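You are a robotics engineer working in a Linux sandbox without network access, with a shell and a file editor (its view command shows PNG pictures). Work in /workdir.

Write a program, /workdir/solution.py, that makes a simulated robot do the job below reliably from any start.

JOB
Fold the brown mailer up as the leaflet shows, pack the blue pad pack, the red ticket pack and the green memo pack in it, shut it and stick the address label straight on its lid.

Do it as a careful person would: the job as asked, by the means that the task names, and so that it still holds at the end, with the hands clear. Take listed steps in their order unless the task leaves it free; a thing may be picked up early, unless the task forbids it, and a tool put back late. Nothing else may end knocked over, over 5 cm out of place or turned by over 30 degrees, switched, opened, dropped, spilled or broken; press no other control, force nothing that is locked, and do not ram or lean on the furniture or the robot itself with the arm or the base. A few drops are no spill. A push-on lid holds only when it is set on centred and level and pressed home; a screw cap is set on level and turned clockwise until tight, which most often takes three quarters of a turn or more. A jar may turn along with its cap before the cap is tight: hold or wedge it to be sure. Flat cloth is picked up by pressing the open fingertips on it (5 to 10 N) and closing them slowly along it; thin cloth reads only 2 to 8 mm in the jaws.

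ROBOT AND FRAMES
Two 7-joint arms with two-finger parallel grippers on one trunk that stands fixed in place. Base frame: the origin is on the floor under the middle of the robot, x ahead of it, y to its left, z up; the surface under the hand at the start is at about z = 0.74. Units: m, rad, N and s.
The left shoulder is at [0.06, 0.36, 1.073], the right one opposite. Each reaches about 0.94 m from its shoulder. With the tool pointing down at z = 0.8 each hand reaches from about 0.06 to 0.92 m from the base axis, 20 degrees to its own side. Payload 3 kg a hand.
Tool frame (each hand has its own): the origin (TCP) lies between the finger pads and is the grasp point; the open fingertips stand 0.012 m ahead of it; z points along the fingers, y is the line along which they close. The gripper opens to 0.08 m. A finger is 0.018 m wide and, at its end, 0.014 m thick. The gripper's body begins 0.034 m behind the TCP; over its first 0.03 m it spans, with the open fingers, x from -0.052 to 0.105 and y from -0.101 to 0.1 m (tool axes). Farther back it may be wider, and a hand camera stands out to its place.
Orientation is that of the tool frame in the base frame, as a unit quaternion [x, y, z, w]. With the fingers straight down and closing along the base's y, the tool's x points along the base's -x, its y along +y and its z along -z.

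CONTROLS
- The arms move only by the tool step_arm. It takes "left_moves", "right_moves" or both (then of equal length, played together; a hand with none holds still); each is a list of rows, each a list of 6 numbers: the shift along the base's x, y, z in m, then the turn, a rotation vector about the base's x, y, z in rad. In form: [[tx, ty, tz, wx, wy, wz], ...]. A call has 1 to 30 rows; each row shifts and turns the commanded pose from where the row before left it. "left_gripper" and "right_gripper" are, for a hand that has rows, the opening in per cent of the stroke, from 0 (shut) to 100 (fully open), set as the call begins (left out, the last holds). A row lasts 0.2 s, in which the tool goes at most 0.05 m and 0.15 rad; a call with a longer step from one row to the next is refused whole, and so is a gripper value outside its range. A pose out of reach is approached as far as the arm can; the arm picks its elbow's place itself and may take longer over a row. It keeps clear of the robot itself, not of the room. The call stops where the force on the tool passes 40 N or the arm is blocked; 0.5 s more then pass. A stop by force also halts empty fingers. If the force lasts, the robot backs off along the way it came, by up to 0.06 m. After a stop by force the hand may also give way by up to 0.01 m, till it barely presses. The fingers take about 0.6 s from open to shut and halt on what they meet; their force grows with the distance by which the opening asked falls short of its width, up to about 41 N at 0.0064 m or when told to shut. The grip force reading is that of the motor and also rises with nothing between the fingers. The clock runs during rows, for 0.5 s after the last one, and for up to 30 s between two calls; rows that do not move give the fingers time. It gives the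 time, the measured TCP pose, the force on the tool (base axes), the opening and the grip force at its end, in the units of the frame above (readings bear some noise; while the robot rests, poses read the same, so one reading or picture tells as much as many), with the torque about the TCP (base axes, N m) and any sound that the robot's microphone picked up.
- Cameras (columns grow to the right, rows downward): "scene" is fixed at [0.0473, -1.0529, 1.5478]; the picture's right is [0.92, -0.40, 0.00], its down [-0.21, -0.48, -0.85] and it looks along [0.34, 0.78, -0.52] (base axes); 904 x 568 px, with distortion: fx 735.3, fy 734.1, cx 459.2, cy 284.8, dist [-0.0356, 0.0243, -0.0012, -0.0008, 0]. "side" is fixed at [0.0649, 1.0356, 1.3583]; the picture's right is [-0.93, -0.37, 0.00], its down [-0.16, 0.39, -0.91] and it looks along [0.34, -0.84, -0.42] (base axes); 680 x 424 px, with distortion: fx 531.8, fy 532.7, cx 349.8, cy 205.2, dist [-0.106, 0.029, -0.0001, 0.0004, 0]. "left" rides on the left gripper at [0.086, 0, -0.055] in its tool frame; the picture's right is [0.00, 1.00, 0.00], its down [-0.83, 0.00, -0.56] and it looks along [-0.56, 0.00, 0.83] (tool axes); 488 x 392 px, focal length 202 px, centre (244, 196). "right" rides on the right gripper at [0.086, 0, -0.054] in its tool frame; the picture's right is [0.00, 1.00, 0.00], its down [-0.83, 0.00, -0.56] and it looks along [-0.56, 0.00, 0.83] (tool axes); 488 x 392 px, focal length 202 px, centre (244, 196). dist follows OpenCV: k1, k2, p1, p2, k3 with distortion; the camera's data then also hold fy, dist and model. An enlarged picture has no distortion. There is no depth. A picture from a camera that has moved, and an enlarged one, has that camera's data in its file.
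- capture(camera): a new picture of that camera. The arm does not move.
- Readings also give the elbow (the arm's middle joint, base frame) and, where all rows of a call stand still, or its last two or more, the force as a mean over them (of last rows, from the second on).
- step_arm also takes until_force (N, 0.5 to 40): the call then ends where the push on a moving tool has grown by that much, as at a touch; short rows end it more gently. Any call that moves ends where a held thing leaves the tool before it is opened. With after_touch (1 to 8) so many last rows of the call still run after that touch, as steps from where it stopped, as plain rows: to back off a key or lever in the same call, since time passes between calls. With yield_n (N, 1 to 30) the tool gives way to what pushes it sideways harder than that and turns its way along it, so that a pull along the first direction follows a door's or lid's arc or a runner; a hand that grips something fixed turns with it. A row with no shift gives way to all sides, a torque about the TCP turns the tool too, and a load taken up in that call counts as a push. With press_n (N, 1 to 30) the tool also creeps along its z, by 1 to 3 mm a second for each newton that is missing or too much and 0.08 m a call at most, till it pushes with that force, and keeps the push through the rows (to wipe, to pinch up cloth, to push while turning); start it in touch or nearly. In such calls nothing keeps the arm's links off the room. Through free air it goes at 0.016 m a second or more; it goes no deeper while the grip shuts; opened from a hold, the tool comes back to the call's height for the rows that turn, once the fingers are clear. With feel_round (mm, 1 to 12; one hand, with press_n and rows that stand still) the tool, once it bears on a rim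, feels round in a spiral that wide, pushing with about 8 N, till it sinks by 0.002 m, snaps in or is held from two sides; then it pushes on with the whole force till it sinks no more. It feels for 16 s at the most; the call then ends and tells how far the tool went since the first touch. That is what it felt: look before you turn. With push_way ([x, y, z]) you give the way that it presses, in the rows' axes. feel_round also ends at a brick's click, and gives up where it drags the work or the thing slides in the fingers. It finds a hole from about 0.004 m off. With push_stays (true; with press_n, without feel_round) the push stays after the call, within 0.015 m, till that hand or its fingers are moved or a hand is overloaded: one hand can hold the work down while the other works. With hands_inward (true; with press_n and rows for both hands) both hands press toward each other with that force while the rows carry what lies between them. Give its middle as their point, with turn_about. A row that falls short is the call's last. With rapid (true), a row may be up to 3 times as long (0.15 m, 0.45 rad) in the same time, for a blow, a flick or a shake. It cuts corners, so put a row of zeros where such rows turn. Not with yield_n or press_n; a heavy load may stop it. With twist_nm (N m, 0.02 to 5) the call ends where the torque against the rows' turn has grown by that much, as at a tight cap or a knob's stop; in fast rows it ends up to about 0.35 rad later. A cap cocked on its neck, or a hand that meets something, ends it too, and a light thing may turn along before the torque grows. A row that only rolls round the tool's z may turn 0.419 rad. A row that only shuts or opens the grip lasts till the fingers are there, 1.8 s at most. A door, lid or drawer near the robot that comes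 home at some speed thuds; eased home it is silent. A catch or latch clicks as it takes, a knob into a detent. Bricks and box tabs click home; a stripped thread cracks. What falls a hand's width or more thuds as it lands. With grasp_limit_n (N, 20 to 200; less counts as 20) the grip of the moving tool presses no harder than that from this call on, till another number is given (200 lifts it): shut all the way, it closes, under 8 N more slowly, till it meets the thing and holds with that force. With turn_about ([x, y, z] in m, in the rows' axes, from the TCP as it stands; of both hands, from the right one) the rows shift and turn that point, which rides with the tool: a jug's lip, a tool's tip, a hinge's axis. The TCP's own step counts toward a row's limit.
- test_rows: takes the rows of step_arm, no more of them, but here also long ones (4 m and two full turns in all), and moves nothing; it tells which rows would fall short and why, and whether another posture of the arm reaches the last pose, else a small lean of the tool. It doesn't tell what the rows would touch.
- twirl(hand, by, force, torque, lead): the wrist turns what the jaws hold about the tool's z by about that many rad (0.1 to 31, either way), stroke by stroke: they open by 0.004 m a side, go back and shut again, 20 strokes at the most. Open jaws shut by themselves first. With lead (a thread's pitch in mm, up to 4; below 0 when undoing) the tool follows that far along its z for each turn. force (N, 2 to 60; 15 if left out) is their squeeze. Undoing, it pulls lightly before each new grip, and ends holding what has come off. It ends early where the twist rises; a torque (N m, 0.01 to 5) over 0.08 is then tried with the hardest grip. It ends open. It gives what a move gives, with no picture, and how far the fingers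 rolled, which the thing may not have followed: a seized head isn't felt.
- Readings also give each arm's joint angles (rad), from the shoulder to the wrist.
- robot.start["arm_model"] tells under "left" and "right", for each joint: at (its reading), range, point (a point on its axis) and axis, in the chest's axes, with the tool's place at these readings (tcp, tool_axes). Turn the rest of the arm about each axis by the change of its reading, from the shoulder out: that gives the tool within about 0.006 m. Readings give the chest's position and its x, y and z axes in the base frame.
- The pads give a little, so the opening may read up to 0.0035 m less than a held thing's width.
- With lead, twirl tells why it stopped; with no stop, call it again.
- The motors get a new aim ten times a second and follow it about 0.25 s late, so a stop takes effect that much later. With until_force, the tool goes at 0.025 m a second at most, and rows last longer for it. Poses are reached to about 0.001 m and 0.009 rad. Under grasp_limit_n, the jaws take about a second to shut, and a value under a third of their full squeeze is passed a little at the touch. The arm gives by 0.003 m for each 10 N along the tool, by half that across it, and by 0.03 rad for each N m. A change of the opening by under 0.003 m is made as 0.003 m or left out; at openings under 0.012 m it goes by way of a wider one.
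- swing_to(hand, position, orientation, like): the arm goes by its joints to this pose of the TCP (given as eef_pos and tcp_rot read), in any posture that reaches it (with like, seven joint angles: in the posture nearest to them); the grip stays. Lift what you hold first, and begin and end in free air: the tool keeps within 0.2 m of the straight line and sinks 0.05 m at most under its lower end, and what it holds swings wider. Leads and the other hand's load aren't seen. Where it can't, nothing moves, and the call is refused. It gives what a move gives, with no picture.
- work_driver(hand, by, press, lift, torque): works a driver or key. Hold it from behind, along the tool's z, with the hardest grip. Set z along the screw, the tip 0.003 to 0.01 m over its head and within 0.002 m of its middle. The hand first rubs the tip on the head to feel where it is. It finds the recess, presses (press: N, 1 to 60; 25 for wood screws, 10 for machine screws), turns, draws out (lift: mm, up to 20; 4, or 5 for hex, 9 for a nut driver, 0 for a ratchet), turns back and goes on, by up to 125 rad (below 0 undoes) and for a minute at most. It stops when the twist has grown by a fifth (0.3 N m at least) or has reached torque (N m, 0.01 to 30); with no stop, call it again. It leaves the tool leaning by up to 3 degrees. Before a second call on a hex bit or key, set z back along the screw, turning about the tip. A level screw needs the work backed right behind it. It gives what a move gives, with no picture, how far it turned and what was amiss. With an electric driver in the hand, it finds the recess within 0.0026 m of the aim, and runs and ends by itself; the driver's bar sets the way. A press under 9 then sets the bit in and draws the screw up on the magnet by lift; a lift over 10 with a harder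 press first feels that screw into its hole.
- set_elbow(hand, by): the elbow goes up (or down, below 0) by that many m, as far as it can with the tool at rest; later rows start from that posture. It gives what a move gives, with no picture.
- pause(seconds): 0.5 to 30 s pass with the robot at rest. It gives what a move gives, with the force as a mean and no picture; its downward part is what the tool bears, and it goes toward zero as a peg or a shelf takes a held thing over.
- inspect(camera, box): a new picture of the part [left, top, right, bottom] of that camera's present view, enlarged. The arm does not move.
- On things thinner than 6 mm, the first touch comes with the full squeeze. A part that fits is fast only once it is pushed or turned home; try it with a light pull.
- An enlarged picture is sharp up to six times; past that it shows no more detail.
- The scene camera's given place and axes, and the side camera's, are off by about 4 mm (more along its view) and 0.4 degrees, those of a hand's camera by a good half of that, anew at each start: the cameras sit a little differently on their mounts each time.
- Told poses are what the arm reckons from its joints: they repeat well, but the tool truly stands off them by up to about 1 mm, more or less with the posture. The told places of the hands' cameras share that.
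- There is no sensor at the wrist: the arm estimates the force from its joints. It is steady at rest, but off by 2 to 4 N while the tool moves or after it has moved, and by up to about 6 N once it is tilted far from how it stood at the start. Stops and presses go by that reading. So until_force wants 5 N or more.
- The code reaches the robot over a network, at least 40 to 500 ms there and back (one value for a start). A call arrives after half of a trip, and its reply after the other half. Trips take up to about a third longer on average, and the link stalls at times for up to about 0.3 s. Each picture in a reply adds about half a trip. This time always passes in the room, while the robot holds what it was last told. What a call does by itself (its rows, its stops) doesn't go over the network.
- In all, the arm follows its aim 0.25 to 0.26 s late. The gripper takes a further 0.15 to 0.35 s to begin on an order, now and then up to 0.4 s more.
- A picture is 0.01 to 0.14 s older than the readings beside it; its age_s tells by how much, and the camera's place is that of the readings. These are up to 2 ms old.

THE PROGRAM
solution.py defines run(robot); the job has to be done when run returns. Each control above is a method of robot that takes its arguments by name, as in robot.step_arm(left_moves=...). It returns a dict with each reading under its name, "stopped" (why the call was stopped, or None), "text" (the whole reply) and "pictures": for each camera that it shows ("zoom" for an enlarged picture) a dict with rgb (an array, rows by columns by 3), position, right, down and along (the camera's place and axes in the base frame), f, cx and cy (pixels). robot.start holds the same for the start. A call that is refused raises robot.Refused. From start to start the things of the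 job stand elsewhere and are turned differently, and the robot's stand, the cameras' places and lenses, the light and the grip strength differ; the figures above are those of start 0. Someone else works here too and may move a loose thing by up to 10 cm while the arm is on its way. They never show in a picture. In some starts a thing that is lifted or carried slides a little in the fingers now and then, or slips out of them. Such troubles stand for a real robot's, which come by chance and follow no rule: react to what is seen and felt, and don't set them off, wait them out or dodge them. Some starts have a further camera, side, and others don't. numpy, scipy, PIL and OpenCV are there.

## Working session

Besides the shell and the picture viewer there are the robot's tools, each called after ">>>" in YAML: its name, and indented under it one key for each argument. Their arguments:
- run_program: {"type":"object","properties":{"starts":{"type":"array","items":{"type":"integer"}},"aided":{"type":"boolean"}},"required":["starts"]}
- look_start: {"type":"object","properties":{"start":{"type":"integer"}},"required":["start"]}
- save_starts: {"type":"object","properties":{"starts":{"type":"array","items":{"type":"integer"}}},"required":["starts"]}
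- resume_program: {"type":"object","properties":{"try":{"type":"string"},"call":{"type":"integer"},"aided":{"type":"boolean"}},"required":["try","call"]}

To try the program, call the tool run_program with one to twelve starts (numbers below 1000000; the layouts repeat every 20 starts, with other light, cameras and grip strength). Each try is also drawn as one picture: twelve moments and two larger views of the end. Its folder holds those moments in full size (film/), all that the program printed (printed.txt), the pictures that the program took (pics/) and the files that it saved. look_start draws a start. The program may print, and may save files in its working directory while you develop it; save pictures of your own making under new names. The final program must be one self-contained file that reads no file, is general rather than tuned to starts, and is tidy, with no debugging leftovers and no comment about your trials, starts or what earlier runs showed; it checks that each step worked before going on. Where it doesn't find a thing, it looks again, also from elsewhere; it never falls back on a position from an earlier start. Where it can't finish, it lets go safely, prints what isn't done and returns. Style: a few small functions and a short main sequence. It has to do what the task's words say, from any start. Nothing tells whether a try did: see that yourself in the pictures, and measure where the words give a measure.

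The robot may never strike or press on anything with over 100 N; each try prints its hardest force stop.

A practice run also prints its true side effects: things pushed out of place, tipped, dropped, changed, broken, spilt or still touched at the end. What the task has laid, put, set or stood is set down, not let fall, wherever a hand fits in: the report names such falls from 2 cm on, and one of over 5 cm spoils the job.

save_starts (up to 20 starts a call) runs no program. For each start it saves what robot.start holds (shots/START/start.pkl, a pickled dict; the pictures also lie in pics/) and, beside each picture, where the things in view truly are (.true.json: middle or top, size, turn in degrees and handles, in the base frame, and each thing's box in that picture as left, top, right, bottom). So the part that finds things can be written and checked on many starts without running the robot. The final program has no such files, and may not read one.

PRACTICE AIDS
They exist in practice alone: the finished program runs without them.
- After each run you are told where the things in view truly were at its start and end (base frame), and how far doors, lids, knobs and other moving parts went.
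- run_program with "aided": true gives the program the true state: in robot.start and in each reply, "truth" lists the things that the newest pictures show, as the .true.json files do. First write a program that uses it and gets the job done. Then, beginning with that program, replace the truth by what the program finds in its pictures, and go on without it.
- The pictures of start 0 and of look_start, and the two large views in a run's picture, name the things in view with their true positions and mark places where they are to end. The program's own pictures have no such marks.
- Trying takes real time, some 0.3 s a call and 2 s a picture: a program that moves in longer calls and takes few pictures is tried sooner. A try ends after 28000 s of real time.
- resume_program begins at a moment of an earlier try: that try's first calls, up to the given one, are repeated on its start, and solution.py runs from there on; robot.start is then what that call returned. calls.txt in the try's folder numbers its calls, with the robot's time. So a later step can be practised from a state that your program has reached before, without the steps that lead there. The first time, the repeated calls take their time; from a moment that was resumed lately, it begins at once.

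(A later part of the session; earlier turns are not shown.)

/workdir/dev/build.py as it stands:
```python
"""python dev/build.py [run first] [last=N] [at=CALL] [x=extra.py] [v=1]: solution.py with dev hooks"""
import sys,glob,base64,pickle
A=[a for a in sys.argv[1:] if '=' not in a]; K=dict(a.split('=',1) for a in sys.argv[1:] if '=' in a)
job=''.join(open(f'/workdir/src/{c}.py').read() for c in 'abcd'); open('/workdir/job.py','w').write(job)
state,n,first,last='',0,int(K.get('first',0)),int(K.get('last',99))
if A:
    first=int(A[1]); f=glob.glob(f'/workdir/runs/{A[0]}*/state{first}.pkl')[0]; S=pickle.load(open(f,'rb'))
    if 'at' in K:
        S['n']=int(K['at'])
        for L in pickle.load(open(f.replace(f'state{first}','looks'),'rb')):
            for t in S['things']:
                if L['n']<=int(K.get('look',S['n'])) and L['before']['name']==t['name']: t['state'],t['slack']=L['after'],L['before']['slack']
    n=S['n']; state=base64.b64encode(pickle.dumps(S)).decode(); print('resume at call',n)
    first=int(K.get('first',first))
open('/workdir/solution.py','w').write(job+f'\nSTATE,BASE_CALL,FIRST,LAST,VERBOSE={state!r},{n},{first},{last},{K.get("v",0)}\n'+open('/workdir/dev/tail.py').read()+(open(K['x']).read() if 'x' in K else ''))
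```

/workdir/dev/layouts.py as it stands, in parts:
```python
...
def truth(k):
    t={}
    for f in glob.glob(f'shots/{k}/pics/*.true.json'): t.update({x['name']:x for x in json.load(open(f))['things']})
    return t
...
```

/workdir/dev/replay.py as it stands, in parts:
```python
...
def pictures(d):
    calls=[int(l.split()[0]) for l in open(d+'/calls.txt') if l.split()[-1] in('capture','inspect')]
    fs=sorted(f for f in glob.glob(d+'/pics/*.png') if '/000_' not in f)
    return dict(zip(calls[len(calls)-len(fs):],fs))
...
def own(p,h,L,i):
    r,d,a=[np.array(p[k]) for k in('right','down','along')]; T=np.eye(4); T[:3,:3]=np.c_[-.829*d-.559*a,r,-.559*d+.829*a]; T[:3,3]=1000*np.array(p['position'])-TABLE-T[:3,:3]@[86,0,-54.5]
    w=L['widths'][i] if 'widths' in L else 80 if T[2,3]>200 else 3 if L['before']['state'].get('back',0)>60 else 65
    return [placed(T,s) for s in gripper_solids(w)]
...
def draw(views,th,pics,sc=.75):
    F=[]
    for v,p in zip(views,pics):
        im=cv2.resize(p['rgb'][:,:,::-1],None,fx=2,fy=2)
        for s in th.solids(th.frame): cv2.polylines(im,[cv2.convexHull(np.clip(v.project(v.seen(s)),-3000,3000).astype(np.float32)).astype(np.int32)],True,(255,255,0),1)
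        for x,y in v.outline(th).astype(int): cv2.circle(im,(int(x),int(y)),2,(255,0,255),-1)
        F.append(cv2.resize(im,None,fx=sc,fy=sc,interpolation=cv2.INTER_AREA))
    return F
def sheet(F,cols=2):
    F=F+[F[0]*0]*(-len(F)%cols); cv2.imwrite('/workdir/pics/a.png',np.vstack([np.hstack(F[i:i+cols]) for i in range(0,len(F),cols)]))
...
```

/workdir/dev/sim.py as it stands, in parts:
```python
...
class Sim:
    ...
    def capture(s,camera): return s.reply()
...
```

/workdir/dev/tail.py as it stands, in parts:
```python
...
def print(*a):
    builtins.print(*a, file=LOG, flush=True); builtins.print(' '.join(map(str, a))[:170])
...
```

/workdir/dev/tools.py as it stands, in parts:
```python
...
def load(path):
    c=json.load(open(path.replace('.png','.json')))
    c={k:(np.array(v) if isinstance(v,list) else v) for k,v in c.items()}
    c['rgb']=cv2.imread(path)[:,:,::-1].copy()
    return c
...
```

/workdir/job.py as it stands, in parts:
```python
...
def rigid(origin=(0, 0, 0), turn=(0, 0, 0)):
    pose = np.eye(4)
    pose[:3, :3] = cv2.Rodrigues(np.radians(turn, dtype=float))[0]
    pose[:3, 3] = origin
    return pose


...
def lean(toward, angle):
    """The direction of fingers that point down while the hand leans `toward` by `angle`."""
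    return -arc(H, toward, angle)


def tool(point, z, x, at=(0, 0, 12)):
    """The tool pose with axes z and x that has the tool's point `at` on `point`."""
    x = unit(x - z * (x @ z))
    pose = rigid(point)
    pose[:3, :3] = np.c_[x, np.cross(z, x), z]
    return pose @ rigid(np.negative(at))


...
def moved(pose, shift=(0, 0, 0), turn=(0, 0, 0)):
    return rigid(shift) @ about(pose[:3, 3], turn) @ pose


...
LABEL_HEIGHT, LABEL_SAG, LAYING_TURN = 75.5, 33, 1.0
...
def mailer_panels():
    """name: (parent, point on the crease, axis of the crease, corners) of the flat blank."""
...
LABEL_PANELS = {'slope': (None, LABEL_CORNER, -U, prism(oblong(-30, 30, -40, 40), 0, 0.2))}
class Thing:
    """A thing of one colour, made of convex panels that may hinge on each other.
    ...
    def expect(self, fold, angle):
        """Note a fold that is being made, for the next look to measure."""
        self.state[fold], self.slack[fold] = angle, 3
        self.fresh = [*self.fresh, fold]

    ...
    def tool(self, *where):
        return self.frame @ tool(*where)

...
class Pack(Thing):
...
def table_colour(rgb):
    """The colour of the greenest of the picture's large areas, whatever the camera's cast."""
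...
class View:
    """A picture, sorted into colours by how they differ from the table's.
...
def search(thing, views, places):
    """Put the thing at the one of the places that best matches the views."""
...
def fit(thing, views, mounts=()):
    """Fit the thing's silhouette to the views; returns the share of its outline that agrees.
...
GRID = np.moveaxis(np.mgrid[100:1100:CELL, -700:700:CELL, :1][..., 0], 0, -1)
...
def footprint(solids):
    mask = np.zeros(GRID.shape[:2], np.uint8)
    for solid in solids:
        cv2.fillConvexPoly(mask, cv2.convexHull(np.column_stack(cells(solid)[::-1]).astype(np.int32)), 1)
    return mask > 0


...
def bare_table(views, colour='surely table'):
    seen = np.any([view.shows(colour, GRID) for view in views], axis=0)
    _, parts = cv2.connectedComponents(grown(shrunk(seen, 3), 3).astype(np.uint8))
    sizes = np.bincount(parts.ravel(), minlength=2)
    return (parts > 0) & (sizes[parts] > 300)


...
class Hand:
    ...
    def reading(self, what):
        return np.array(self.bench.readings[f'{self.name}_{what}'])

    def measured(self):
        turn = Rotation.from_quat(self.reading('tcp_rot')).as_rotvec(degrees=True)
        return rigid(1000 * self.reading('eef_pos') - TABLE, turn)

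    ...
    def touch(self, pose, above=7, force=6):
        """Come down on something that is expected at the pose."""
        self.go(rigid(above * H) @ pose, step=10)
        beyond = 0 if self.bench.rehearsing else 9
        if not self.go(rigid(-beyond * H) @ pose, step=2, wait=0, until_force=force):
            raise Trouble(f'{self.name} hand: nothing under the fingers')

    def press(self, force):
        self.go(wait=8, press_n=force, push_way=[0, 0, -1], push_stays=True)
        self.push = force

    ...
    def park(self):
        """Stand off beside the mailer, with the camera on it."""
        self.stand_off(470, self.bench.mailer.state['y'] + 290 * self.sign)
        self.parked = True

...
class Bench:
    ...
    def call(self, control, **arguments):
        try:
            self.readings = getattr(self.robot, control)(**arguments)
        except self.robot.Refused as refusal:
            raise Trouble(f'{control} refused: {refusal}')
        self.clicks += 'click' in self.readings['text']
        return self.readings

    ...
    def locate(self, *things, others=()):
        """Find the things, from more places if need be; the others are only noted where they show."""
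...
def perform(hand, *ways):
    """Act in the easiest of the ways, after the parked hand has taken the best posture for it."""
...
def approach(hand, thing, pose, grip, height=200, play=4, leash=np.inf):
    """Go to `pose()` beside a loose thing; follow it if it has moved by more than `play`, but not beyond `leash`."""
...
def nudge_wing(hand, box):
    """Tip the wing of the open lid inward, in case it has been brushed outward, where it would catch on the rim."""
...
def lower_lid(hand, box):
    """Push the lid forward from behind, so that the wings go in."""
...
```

```bash
cd /workdir && sed -n 140,475p src/a.py
```

```text
                                        [(u, sign * v) for u, v in outline])
    return {name: (parent, crease + MID * H, axis, prism(outline, 0, CARD))
            for name, (parent, crease, axis, outline) in panels.items()}


LABEL_PANELS = {'slope': (None, LABEL_CORNER, -U, prism(oblong(-30, 30, -40, 40), 0, 0.2))}


class Thing:
    """A thing of one colour, made of convex panels that may hinge on each other.

    `state` holds its place, its pitch about the back crease and each panel's fold;
    `slack` tells how far these may drift between two looks.
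    """

    def __init__(self, name, colour, panels):
        self.name, self.colour, self.panels = name, colour, panels
        self.state = dict.fromkeys(['x', 'y', 'z', 'yaw', 'pitch', *panels], 0.0)
        self.slack = {'x': 10, 'y': 10, 'yaw': 5}
        self.fresh = []

    @property
    def frame(self):
        state = self.state
        return (rigid((state['x'], state['y'], state['z']), state['yaw'] * H)
                @ about(BASE_U * U, state['pitch'] * V))

    @property
    def place(self):
        return np.array([self.state[key] for key in ('x', 'y', 'yaw')])

    def put(self, frame):
        """Take the thing to lie flat in this frame."""
        self.state.update(zip('xyz', frame[:3, 3]), yaw=np.degrees(np.arctan2(frame[1, 0], frame[0, 0])))

    def expect(self, fold, angle):
        """Note a fold that is being made, for the next look to measure."""
        self.state[fold], self.slack[fold] = angle, 3
        self.fresh = [*self.fresh, fold]

    def fix(self, fold, angle):
        self.state[fold] = angle
        self.slack.pop(fold, None)
        self.fresh = [other for other in self.fresh if other != fold]

    def tool(self, *where):
        return self.frame @ tool(*where)

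    def solids(self, frame):
        poses, solids = {None: frame}, []
        for name, (parent, crease, axis, corners) in self.panels.items():
            fold = self.state[name]
            poses[name] = poses[parent] @ about(crease, fold * axis) if fold else poses[parent]
            solids.append(placed(poses[name], corners))
        return solids


class Pack(Thing):
    def __init__(self, name, colour, length, width):
        top = prism(oblong(-length / 2, length / 2, -width / 2, width / 2), PACK_HEIGHT - 0.2, PACK_HEIGHT)
        super().__init__(name, colour, {'top': (None, U, U, top)})
        self.length, self.width = length, width
        self.off_middle = length - 85


# ------------------------------------------------------------------ vision

ZOOM = 2
FARTHEST = 680


def log_colours(rgb):
    image = cv2.resize(rgb, None, fx=ZOOM, fy=ZOOM, interpolation=cv2.INTER_CUBIC)
    return np.log(cv2.GaussianBlur(image.astype(np.float32), (0, 0), 1.2) + 4)


def table_colour(rgb):
    """The colour of the greenest of the picture's large areas, whatever the camera's cast."""
    logs = log_colours(rgb)[::3, ::3].reshape(-1, 3)
    tints = logs[:, ::2] - logs[:, 1:2]
    greenness = -tints @ (1, 0.5)
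    alike = greenness > np.percentile(greenness, 80)
    for _ in range(3):
        alike = np.linalg.norm(tints - np.median(tints[alike], axis=0), axis=1) < 0.12
    return np.median(logs[alike], axis=0)


def grown(mask, size):
    return cv2.dilate(mask.astype(np.uint8), np.ones((size, size), np.uint8)) > 0


def shrunk(mask, size):
    return ~grown(~mask, size)


class View:
    """A picture, sorted into colours by how they differ from the table's.

    `mount` is the camera's error on its mount: three shifts and three turns.
    What the solids `hiding` cover counts as no colour.
    """

    def __init__(self, picture, table, mount, hiding=()):
        self.eye = 1000 * np.array(picture['position']) - TABLE
        self.axes = np.array([picture[axis] for axis in ('right', 'down', 'along')])
        self.focus = ZOOM * picture['f']
        self.centre = ZOOM * np.array([picture['cx'], picture['cy']]) - 0.5
        self.mount = mount
        logs = log_colours(picture['rgb']) - table
        light = logs[..., 1]
        red, blue = logs[..., 0] - light, logs[..., 2] - light
        overexposed = (logs + table).max(2) > np.log(250)
        grey = np.hypot(red - 0.22, blue - 0.18) < np.where(overexposed, 0.24, 0.15)
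        like_table = (np.hypot(red, blue) < 0.2) & (blue < 0.12)
        glare = light > max(np.median(np.r_[light[like_table], 0]), 0) + 0.33
        self.masks = {
            'table': grown(shrunk(like_table & ~glare, 5), 5),
            'surely table': grown(shrunk(like_table & ~glare & (red < 0.12), 5), 5),
            'brown': np.hypot(red - 0.43, blue + 0.14) < 0.12,
            'blue': blue > 0.33,
            'red': (red > 0.65) & (blue > -0.1),
            'green': (blue < np.where(glare, 0.03, -0.25)) & (red < 0.1),
            'white': shrunk(grown(grey & (light > 0.25), 9), 9),
            'dark': grey & (light < 0.1),
        }
        hidden = np.zeros(light.shape, np.uint8)
        for solid in hiding:
            cv2.fillConvexPoly(hidden, cv2.convexHull(self.project(self.seen(solid)).astype(np.int32)), 1)
        self.masks = {colour: mask & ~grown(hidden, 9) for colour, mask in self.masks.items()}

    def seen(self, points):
        """The points in the camera's axes."""
        return ((points - self.eye) @ self.axes.T - self.mount[:3]) @ rigid(turn=self.mount[3:])[:3, :3]

    def project(self, seen):
        return self.centre + self.focus * seen[..., :2] / np.maximum(seen[..., 2:], 5)

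    def shows(self, colour, points, but=np.False_):
        mask = np.pad(self.masks[colour] & ~but, 1)
        pixels = np.clip(self.project(self.seen(points)) + 1.5, 0, np.array(mask.shape[::-1]) - 1).astype(int)
        return mask[pixels[..., 1], pixels[..., 0]]

    def patch(self, pack):
        """The convex patch of the pack's colour, across its print, where the pack is expected."""
        mask = grown(shrunk(self.masks[pack.colour], 3), 3)
        parts = cv2.connectedComponents(mask.astype(np.uint8))[1]
        pixels = np.argwhere(mask)[:, ::-1]
        numbers = parts[mask]
        pixels = pixels[np.isin(numbers, numbers[self.beyond(pixels, pack.solids(pack.frame)) < 2])]
        patch = np.zeros(mask.shape, np.uint8)
        if len(pixels):
            cv2.fillConvexPoly(patch, cv2.convexHull(pixels.astype(np.int32)), 1)
        return patch > 0

    def outline(self, thing):
        """Pixels, in the thing's neighbourhood, where its colour borders on a background that hides nothing."""
        inside, outside, border = self.masks[thing.colour], self.masks['table'], 1
        if thing.colour == 'brown':
            border = 7
        elif thing.colour == 'white':
            outside = grown(outside | self.masks['dark'] | self.masks['brown'], 11) & ~inside
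        else:
            outside = ~self.patch(thing)
        pixels = np.argwhere(~outside & grown(outside, 3) & grown(inside, border))[:, ::-1].astype(float)
        pixels = pixels[self.beyond(pixels, thing.solids(thing.frame)) < 150]
        return pixels[::len(pixels) // 700 + 1]

    def beyond(self, pixels, solids):
        """How far each pixel lies outside the solids' silhouette, in pixels or, close up, in 0.6 mm."""
        distances = []
        for solid in map(self.seen, solids):
            corners = self.project(solid)
            hull = cv2.convexHull(corners.astype(np.float32), returnPoints=False)[:, 0]
            corners, play = corners[hull], np.hypot(1, 0.6 * self.focus / np.maximum(solid[hull, 2:], 30))
            normals = (np.roll(corners, -1, axis=0) - corners) @ [[0, -1], [1, 0]]
            normals /= (np.linalg.norm(normals, axis=1, keepdims=True) + 1e-9) * (play + np.roll(play, -1)) / 2
            distances.append((normals @ pixels.T - (normals * corners).sum(1)[:, None]).max(0))
        return np.min(distances, axis=0)


def probes(solids):
    """Points spread through the solids."""
    points = np.concatenate([solid.mean(0) + share * (solid - solid.mean(0))
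                             for solid in solids for share in (0.85, 0.55, 0.2)])
    return points[::2 * (len(points) // 120) + 1]


def search(thing, views, places):
    """Put the thing at the one of the places that best matches the views."""
    marks = [(thing.colour, probes(thing.solids(np.eye(4))))]
    if thing.colour == 'white':
        marks.append(('dark', prism(oblong(45, 100, -45, 45), -15, 0)))
    yaws = np.arange(-90, 90, 7.5)
    scores = np.zeros((len(yaws), len(places)))
    for score, yaw in zip(scores, yaws):
        for colour, points in marks:
            points = places[:, None] + turned(points, yaw * H) + thing.state['z'] * H
            for view in views:
                score += view.shows(colour, points).mean(1) - view.shows('table', points).mean(1)
    turn, place = np.unravel_index(scores.argmax(), scores.shape)
    thing.state.update(x=places[place, 0], y=places[place, 1], yaw=yaws[turn])


def settle(misfit, knobs):
    """Robust least squares over knobs (container, key, expected spread)."""
    start = np.array([values[key] for values, key, _ in knobs], float)
    spreads = np.array([spread for _, _, spread in knobs])

    def misfit_at(change):
        for (values, key, _), value in zip(knobs, start + change * spreads):
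            values[key] = value
        return misfit()

    change, nudges = np.zeros(len(knobs)), np.eye(len(knobs))
    for scale in (16, 16, 8, 8, 4, 4, 3, 2, 2, 2):
        errors = misfit_at(change)
        slopes = np.array([misfit_at(change + 1e-3 * nudge) - errors for nudge in nudges]) / 1e-3
        weighted = slopes * (scale / (scale ** 2 + errors ** 2)) ** 2
        change -= np.linalg.solve(weighted @ slopes.T + nudges, weighted @ errors + change)
    return misfit_at(change)


def fit(thing, views, mounts=()):
    """Fit the thing's silhouette to the views; returns the share of its outline that agrees.

    Fresh folds may lie anywhere; where the views can't tell, they stay as expected.
    """
    outlines = [view.outline(thing) for view in views]
    blur, expected = [0.0], dict(thing.state)

    def misfit():
        solids = thing.solids(thing.frame)
        return np.concatenate([view.beyond(pixels, solids) - blur[0]
                               for view, pixels in zip(views, outlines)])

    def cost(fold, angle):
        thing.state[fold] = angle
        points = probes(thing.solids(thing.frame))
        over_table = sum(view.shows('table', points).sum() for view in views)
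        return np.minimum(np.abs(misfit()) / 10, 1).sum() + 6 * over_table + abs(angle - expected[fold]) / 8

    spreads = {**thing.slack, **dict.fromkeys(thing.fresh, 12)}
    knobs = [(thing.state, key, spread) for key, spread in spreads.items()] + [(blur, 0, 0.3)]
    knobs += [(mount, i, 2.5 if i < 3 else 0.3) for mount in mounts for i in range(6)]
    for _ in range(3):
        before = thing.place
        for fold in thing.fresh:
            thing.state[fold] = min(expected[fold] + np.arange(-100, 101, 10), key=lambda angle: cost(fold, angle))
        errors = np.abs(settle(misfit, knobs))
        if np.abs(thing.place - before).max() < 5:
            break
    return (errors < 3).sum() / max((errors < 25).sum(), 60)


def showing(thing, views):
    """How much of the thing shows its colour, less what shows bare table, in the best view.

    The sheen on a pack's cover can look like the table, so none is counted within its patch.
    """
    def share(view):
        cover = view.patch(thing) if isinstance(thing, Pack) else np.False_
        return view.shows(thing.colour, points).mean() - view.shows('table', points, but=cover).mean()

    points = probes(thing.solids(thing.frame))
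    return max(map(share, views))


# ------------------------------------------------------- room on the table

CELL = 5
GRID = np.moveaxis(np.mgrid[100:1100:CELL, -700:700:CELL, :1][..., 0], 0, -1)
TALL = 140


def cells(points):
    index = np.rint((points[..., :2] - GRID[0, 0, :2]) / CELL).astype(int)
    return np.clip(index[..., 0], 0, GRID.shape[0] - 1), np.clip(index[..., 1], 0, GRID.shape[1] - 1)


def footprint(solids):
    mask = np.zeros(GRID.shape[:2], np.uint8)
    for solid in solids:
        cv2.fillConvexPoly(mask, cv2.convexHull(np.column_stack(cells(solid)[::-1]).astype(np.int32)), 1)
    return mask > 0


def distances_to(mask):
    """Each cell's distance from the mask, below zero within it."""
    outside, inside = (cv2.distanceTransform(part.astype(np.uint8), cv2.DIST_L2, 5) for part in (~mask, mask))
    return CELL * np.clip(outside - inside, -100, 100)


def bare_table(views, colour='surely table'):
    seen = np.any([view.shows(colour, GRID) for view in views], axis=0)
    _, parts = cv2.connectedComponents(grown(shrunk(seen, 3), 3).astype(np.uint8))
    sizes = np.bincount(parts.ravel(), minlength=2)
    return (parts > 0) & (sizes[parts] > 300)


def thinned(balls):
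    """One ball (x, y, z, radius) for each small cube of space."""
    return balls[np.unique(np.rint(balls / 12), axis=0, return_index=True)[1]]


def filled(solids):
    """Balls of no size all through the solids."""
    points = np.concatenate([(solid + share * (solid[:, None] - solid)).reshape(-1, 3)
                             for solid in solids for share in (0, 0.2, 0.4)])
    return thinned(np.c_[points, np.zeros(len(points))])


def spread_over(places, points):
    """A thing's points for each of the places (x, y, yaw)."""
    spots = (places[:, :1] + 1j * places[:, 1:2]
             + (points[:, 0] + 1j * points[:, 1]) * np.exp(1j * np.radians(places[:, 2:])))
    return np.stack(np.broadcast_arrays(spots.real, spots.imag, points[:, 2]), -1)


def below(balls, top):
    return thinned(balls[balls[:, 2] - balls[:, 3] < top] * (1, 1, 0, 1))


def lack(mask, balls, top, places, wanted):
    """For each place, how much the balls that reach below `top` lack of the wanted distance from the mask."""
    balls = below(balls, top)
    found = distances_to(mask)[cells(spread_over(places, balls))] - balls[:, 3]
    return wanted - found.min(1, initial=wanted)


def covered(balls, top, places):
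    """The cells under the balls that reach below `top`, at any of the places."""
    balls, mask = below(balls, top), np.zeros(GRID.shape[:2], np.uint8)
    for points in spread_over(places, balls):
        for row, column, radius in zip(*cells(points), balls[:, 3]):
            cv2.circle(mask, (int(column), int(row)), round(radius / CELL), 1, -1)
    return shrunk(grown(mask, 7), 7)
```

```bash
cd /workdir && export OMP_NUM_THREADS=1 OPENBLAS_NUM_THREADS=1 && cat > dev/rebuild.py <<'EOF'
"""python dev/rebuild.py CLEANRUN DONORRUN STAGE CALL x,y,yaw [fold=angle ...]: a state file for a clean run"""
import sys,glob; sys.path[:0]=['/workdir','/workdir/dev']
from replay import *
d=f'/workdir/runs/{sys.argv[1]}'; stage,call=int(sys.argv[3]),int(sys.argv[4]); P=pictures(d); C=sorted(P)
S=pickle.load(open(f'/workdir/runs/{sys.argv[2]}/state{stage}.pkl','rb'))
mounts={'right':np.zeros(6),'left':np.zeros(6)}; tc={}
def view(c,w=80):
    p=load(P[c]); h='left' if 'left' in P[c] else 'right'; tc.setdefault(h,table_colour(p['rgb']))
    return View(p,tc[h],mounts[h],own(p,h,{'widths':[w]},0))
vs=[view(c) for c in C[:6]]
box=Thing('brown mailer','brown',mailer_panels()); box.slack['pitch']=.5
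table=footprint([GRID[bare_table(vs[:2])]]); search(box,vs[:2],GRID[::2,::2][table[::2,::2]]); fit(box,vs[:2])
print(fit(box,vs,list(mounts.values())),box.place,mounts)
allv=[vs[i] for i in(0,1,3,5)]; table=footprint([GRID[bare_table(allv)]])
for t in S['things'][1:]:
    th=Pack(t['name'],t['colour'],t['length'],t['width']) if 'length' in t else Thing(t['name'],t['colour'],LABEL_PANELS)
    if t['colour']=='white': th.state['z']=LABEL_HEIGHT; search(th,allv,GRID[::2,::2][table[::2,::2]]); fit(th,allv); print('label',th.place,t['state']); t['state']=dict(th.state)
for h in S['hands']: h['mount'],h['table_colour']=mounts[h['name']],tc[h['name']]
S['maps']['table']=np.packbits(table); S['n']=call
T=S['things'][0]; box.state.update(T['state']); box.slack=dict(T['slack']); box.state.update(zip(('x','y','yaw'),eval(sys.argv[5])))
for a in sys.argv[6:]:
    k,v=a.split('=')
    if k=='look':
        cs=eval(v); views=[view(c,w) for c,w in cs]; q=fit(box,views); print(cs,box.place,q,{k:round(box.state[k]) for k in('lid','tuck','front','back','left wing','right wing')},box.slack); box.fresh=[]
        sheet(draw(views,box,[load(P[c]) for c,w in cs]))
    else: box.expect(k,float(v))
T['state'],T['slack'],T['fresh']=dict(box.state),box.slack,[]
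pickle.dump(S,open(f'{d}/state{stage}.pkl','wb'))
EOF
python dev/rebuild.py 114_start190 109_start170 9 451 556,-16,-17 "look=(431,80),(432,80)" "look=(434,0),(435,80)" "look=(439,0),(440,80)" lid=33 "look=(450,0),(451,80)"; grep -A22 "^== 9" runs/109_start170/log.txt | cut -c1-170
```

```text
0.9615728328865059 [525.4 -10.6 -14.9] {'right': array([-0.1, -6.4,  2.9, -0.4, -0.1,  0.4]), 'left': array([-1. , -0.9, -0.1,  0.1,  0.2,  0.2])}
label [ 640.3 -297.2    1.4] {'x': np.float64(643.9886862532005), 'y': np.float64(-291.88323050942836), 'z': 75.5, 'yaw': np.float64(1.5322277758695957), 'pitch': 0.0, 'slope': 0.0}
((431, 80), (432, 80)) [506.1 -37.  -20.6] 0.4256900212314225 {'lid': -60, 'tuck': 58, 'front': 85, 'back': 80, 'left wing': 92, 'right wing': 92} {'x': 10, 'y': 10, 'yaw': 5, 'pitch': 0.5, 'front': 3, 'back': 3, 'lid': 3, 'tuck': 3}
((434, 0), (435, 80)) [485.8 -29.6  -0.9] 0.9988938053097345 {'lid': -58, 'tuck': 60, 'front': 88, 'back': 87, 'left wing': 92, 'right wing': 92} {'x': 10, 'y': 10, 'yaw': 5, 'pitch': 0.5, 'front': 3, 'back': 3, 'lid': 3, 'tuck': 3}
((439, 0), (440, 80)) [485.3 -28.9  -0.9] 0.9984859954579863 {'lid': -57, 'tuck': 60, 'front': 89, 'back': 87, 'left wing': 92, 'right wing': 92} {'x': 10, 'y': 10, 'yaw': 5, 'pitch': 0.5, 'front': 3, 'back': 3, 'lid': 3, 'tuck': 3}
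((450, 0), (451, 80)) [467.8 -28.    1.7] 0.9421157684630739 {'lid': 29, 'tuck': 63, 'front': 93, 'back': 90, 'left wing': 92, 'right wing': 92} {'x': 10, 'y': 10, 'yaw': 5, 'pitch': 0.5, 'front': 3, 'back': 3, 'lid': 3, 'tuck': 3}
== 9 shut the lid #409 967s cpu 60
 #411 967s shut_lid brown [500.4 -28.2  -1. ] q0.99 s0.70 
 #414 975s pin_rim brown [500.4 -27.8  -1. ] q0.99 s0.73 
   #416 pin_rim touch [2, 6] 
 #419 982s work brown [500.7 -28.1  -0.9] q1.00 s0.55 
 #430 1019s crease brown [500.2 -27.6  -0.5] q1.00 s0.77 lid=30
 #439 1040s crease brown [500.2 -27.9  -0.6] q1.00 s0.95 lid=91
== 10 lay the label on the lid #441 1046s cpu 66
 #443 1046s bring_label brown [499.7 -28.4  -1.1] q1.00 s1.00 
 #443 1046s bring_label white [ 643.7 -292.     1.6] q0.95 s1.00 slope0 pitch0 z76
 #445 1046s locate_all brown [499.7 -28.3  -1.1] q1.00 s0.98 
  place [501.7   1.7  -1.1]
 #448 1053s drag brown [500.2 -28.8  -0.8] q1.00 s0.88 
   #450 drag touch [2, 5] 
 #456 1068s slide brown [503.6   5.1  -1.2] q1.00 s0.98 
  place [501.6  -4.9  -1.2]
 #459 1075s peel white [ 646.1 -293.9    2. ] q0.80 s1.00 slope0 pitch0 z76
   #461 peel right F [-4.5 -2.7 19.2]
 #468 1096s carry_over brown [507.7   3.9  -0.8] q0.97 s0.91 
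 #472 1104s hanging_label white [506.2 -11.8  -6.7] q0.93 s0.50 slope33 pitch0 z122
 #474 1105s hanging_label white [507.4  -9.3  -2. ] q0.96 s0.50 slope32 pitch0 z122
   #478 tack_label touch [2, 4] 
   #481 tack_label touch [3, 5] 
```

View /workdir/pics/a.png

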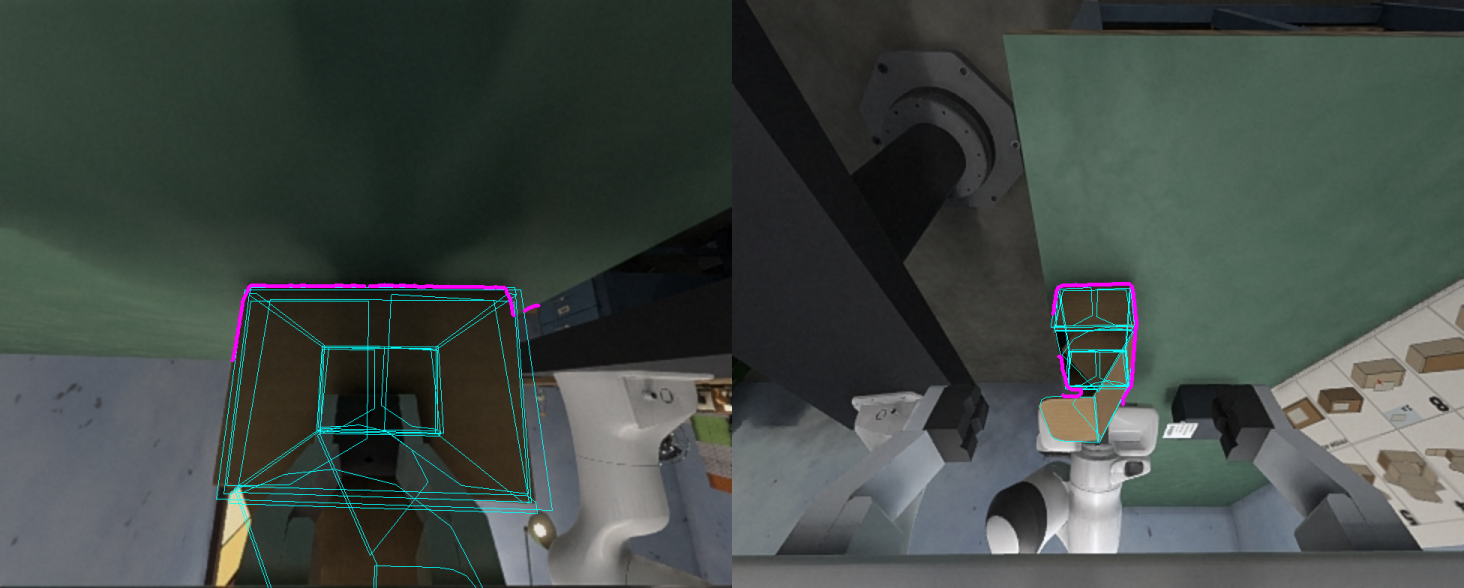

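```bash
cd /workdir && export OMP_NUM_THREADS=1 OPENBLAS_NUM_THREADS=1 && python dev/rebuild.py 114_start190 109_start170 9 432 486,-29,-1 "look=(431,80),(432,80)" >/dev/null; cat > dev/e.py <<'EOF'
def tip(bench, hand, tag):
    spy = bench.robot; spy.capture(camera='left'); m = spy.truth['brown mailer']
    frame = rigid((1000 * m['centre'][0], 1000 * m['centre'][1], 0), (m['yaw'] + 90) * H)
    p = np.linalg.inv(frame) @ hand.measured() @ [-9, 0, 12, 1]
    print(tag, 'true', np.array([*frame[:2, 3], m['yaw'] + 90]), 'est', bench.mailer.place, 'tip', p[:3], 'F', hand.reading('force'))
def SETUP(bench):
    bench.claimed = footprint([])
    for h in bench.hands: h.parked = True
    box, hand, holder = bench.mailer, bench.left, bench.right
    bench.locate(box)
    def pose():
        return box.tool(-8 * U + 80 * holder.out + 77.7 * H, lean(holder.out, 38), holder.out, (-9, 0, 12))
    approach(holder, box, lambda: moved(pose(), box.frame[:3, :3] @ (30 * holder.out + 12 * H)), 0)
    tip(bench, holder, 'approach')
    holder.touch(pose()); tip(bench, holder, 'touch')
    holder.press(22); tip(bench, holder, 'press')
    for i in range(3):
        bench.call('pause', seconds=3); tip(bench, holder, 'wait')
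    perform(hand, lambda: (nudge_wing(hand, box), hand.park())); tip(bench, holder, 'nudged')
    perform(hand, lambda: (lower_lid(hand, box), hand.park())); tip(bench, holder, 'lowered')
EOF
python dev/build.py 114_start190 9 last=9 x=dev/e.py
```

```text
resume at call 432
```

>>> resume_program:
  try: "114_start190"
  call: 432
  aided: true

```text
start 190: the program ran to its end; ended at 1196 s after 28 calls; force stops 0; side effects: none; picture: runs/115_start190/film.png
truly, at the start (base frame, m): brown mailer middle [0.527, -0.008, 0.741], turned -105.0 degrees; blue pad pack middle [0.729, 0.252, 0.748], turned 151.0 degrees; brown mailer inside top [0.531, -0.009, 0.743], turned -105.0 degrees; red ticket pack middle [0.733, 0.136, 0.748], turned 30.0 degrees; green memo pack middle [0.49, 0.24, 0.748], turned 83.0 degrees; address label middle [0.643, -0.294, 0.816], turned -89.0 degrees; brown mailer right back ear middle [0.583, -0.13, 0.741], turned to 0.0 degrees (shut 90.0, open 0.0); brown mailer left inner wall middle [0.577, 0.181, 0.741], turned to -0.0 degrees (shut 90.0, open 0.0); brown mailer right lid wing middle [0.667, -0.147, 0.741], turned to 0.0 degrees (shut 90.0, open 0.0); brown mailer right outer wall middle [0.496, -0.123, 0.741], turned to -0.0 degrees (shut 90.0, open 0.0); brown mailer right wall top middle [0.486, -0.161, 0.741], turned to -0.0 degrees (shut 90.0, open 0.0); label feeder middle [0.696, -0.293, 0.777], turned -89.0 degrees; brown mailer right inner wall middle [0.477, -0.198, 0.741], turned to -0.0 degrees (shut 90.0, open 0.0); brown mailer left wall top middle [0.567, 0.144, 0.741], turned to -0.0 degrees (shut 90.0, open 0.0); brown mailer back wall middle [0.611, -0.031, 0.741], turned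 to -0.0 degrees (shut 90.0, open 0.0); brown mailer lid middle [0.693, -0.053, 0.741], turned to -0.0 degrees (shut 90.0, open 0.0)
truly, at the end (base frame, m): brown mailer middle [0.469, -0.024, 0.741], turned -87.0 degrees; blue pad pack middle [0.472, -0.027, 0.751], turned -86.0 degrees; brown mailer inside top [0.473, -0.024, 0.743], turned -87.0 degrees; red ticket pack middle [0.471, -0.024, 0.767], turned 92.0 degrees; green memo pack middle [0.47, -0.023, 0.783], turned 93.0 degrees; address label middle [0.643, -0.294, 0.816], turned -89.0 degrees; brown mailer right outer wall middle [0.474, -0.107, 0.777], turned to 89.6 degrees (shut 90.0, open 0.0); brown mailer right wall top middle [0.474, -0.104, 0.813], turned to 86.1 degrees (shut 90.0, open 0.0); brown mailer right inner wall middle [0.473, -0.1, 0.778], turned to 93.3 degrees (shut 90.0, open 0.0); brown mailer right front ear middle [0.445, -0.105, 0.776], turned to 89.5 degrees (shut 90.0, open 0.0); brown mailer right back ear middle [0.502, -0.102, 0.775], turned to 89.8 degrees (shut 90.0, open 0.0); brown mailer right lid wing middle [0.476, -0.095, 0.842], turned to 91.5 degrees (shut 90.0, open 0.0); brown mailer back wall middle [0.52, -0.021, 0.777], turned to 91.1 degrees (shut 90.0, open 0.0); brown mailer front wall middle [0.418, -0.027, 0.777], turned to 89.4 degrees (shut 90.0, open 0.0); brown mailer lid middle [0.495, -0.023, 0.856], turned to 28.7 degrees (shut 90.0, open 0.0); brown mailer tuck flap middle [0.438, -0.026, 0.899], turned to 59.6 degrees (shut 90.0, open 0.0)
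truly, parts that move: brown mailer right back ear turns from 90 (shut) to 0 (open) degrees: 0 at the start, -26.4 to 165.1 on the way, 89.8 at the end; brown mailer left inner wall turns from 90 (shut) to 0 (open) degrees: -0 at the start, -0 to 110.6 on the way, 91.1 at the end; brown mailer right lid wing turns from 90 (shut) to 0 (open) degrees: 0 at the start, -11.8 to 164.1 on the way, 91.5 at the end; brown mailer right outer wall turns from 90 (shut) to 0 (open) degrees: -0 at the start, -0 to 90.4 on the way, 89.6 at the end; brown mailer right wall top turns from 90 (shut) to 0 (open) degrees: -0 at the start, -0.4 to 98.8 on the way, 86.1 at the end; brown mailer right inner wall turns from 90 (shut) to 0 (open) degrees: -0 at the start, -0 to 119.4 on the way, 93.3 at the end; brown mailer left wall top turns from 90 (shut) to 0 (open) degrees: -0 at the start, -0 to 98.2 on the way, 88.3 at the end; brown mailer back wall turns from 90 (shut) to 0 (open) degrees: -0 at the start, -0 to 147.4 on the way, 91.1 at the end
approach true [486. -26.   0.] est [485.5 -29.6  -1. ] tip [  -9.6 -114.    88.4] F [ 0.9 -0.2 -0.2]
touch true [486. -26.   0.] est [485.5 -29.6  -1. ] tip [-11.4 -83.4  72.9] F [ 0.3 -0.5  0.5]
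press true [486. -26.   0.] est [485.5 -29.6  -1. ] tip [-11.3 -83.8  71.8] F [ 1.  -1.5 21.3]
wait true [486. -26.   0.] est [485.5 -29.6  -1. ] tip [-11.3 -83.8  71.8] F [ 0.9 -1.5 21.2]
wait true [486. -26.   0.] est [485.5 -29.6  -1. ] tip [-11.3 -83.8  71.8] F [ 0.7 -1.4 21.2]
wait true [486. -26.   0.] est [485.5 -29.6  -1. ] tip [-11.3 -83.9  71.8] F [ 1.  -1.7 21.1]
nudged true [486. -25.  -1.] est [485.5 -29.6  -1. ] tip [-10.4 -84.7  50. ] F [-0.1  1.   0.6]
lowered true [469. -24.   3.] est [485.5 -29.6  -1. ] tip [  0.7 -85.7  50. ] F [ 0.9 -0.2  0.3]
END #460 1195s cpu 1
```

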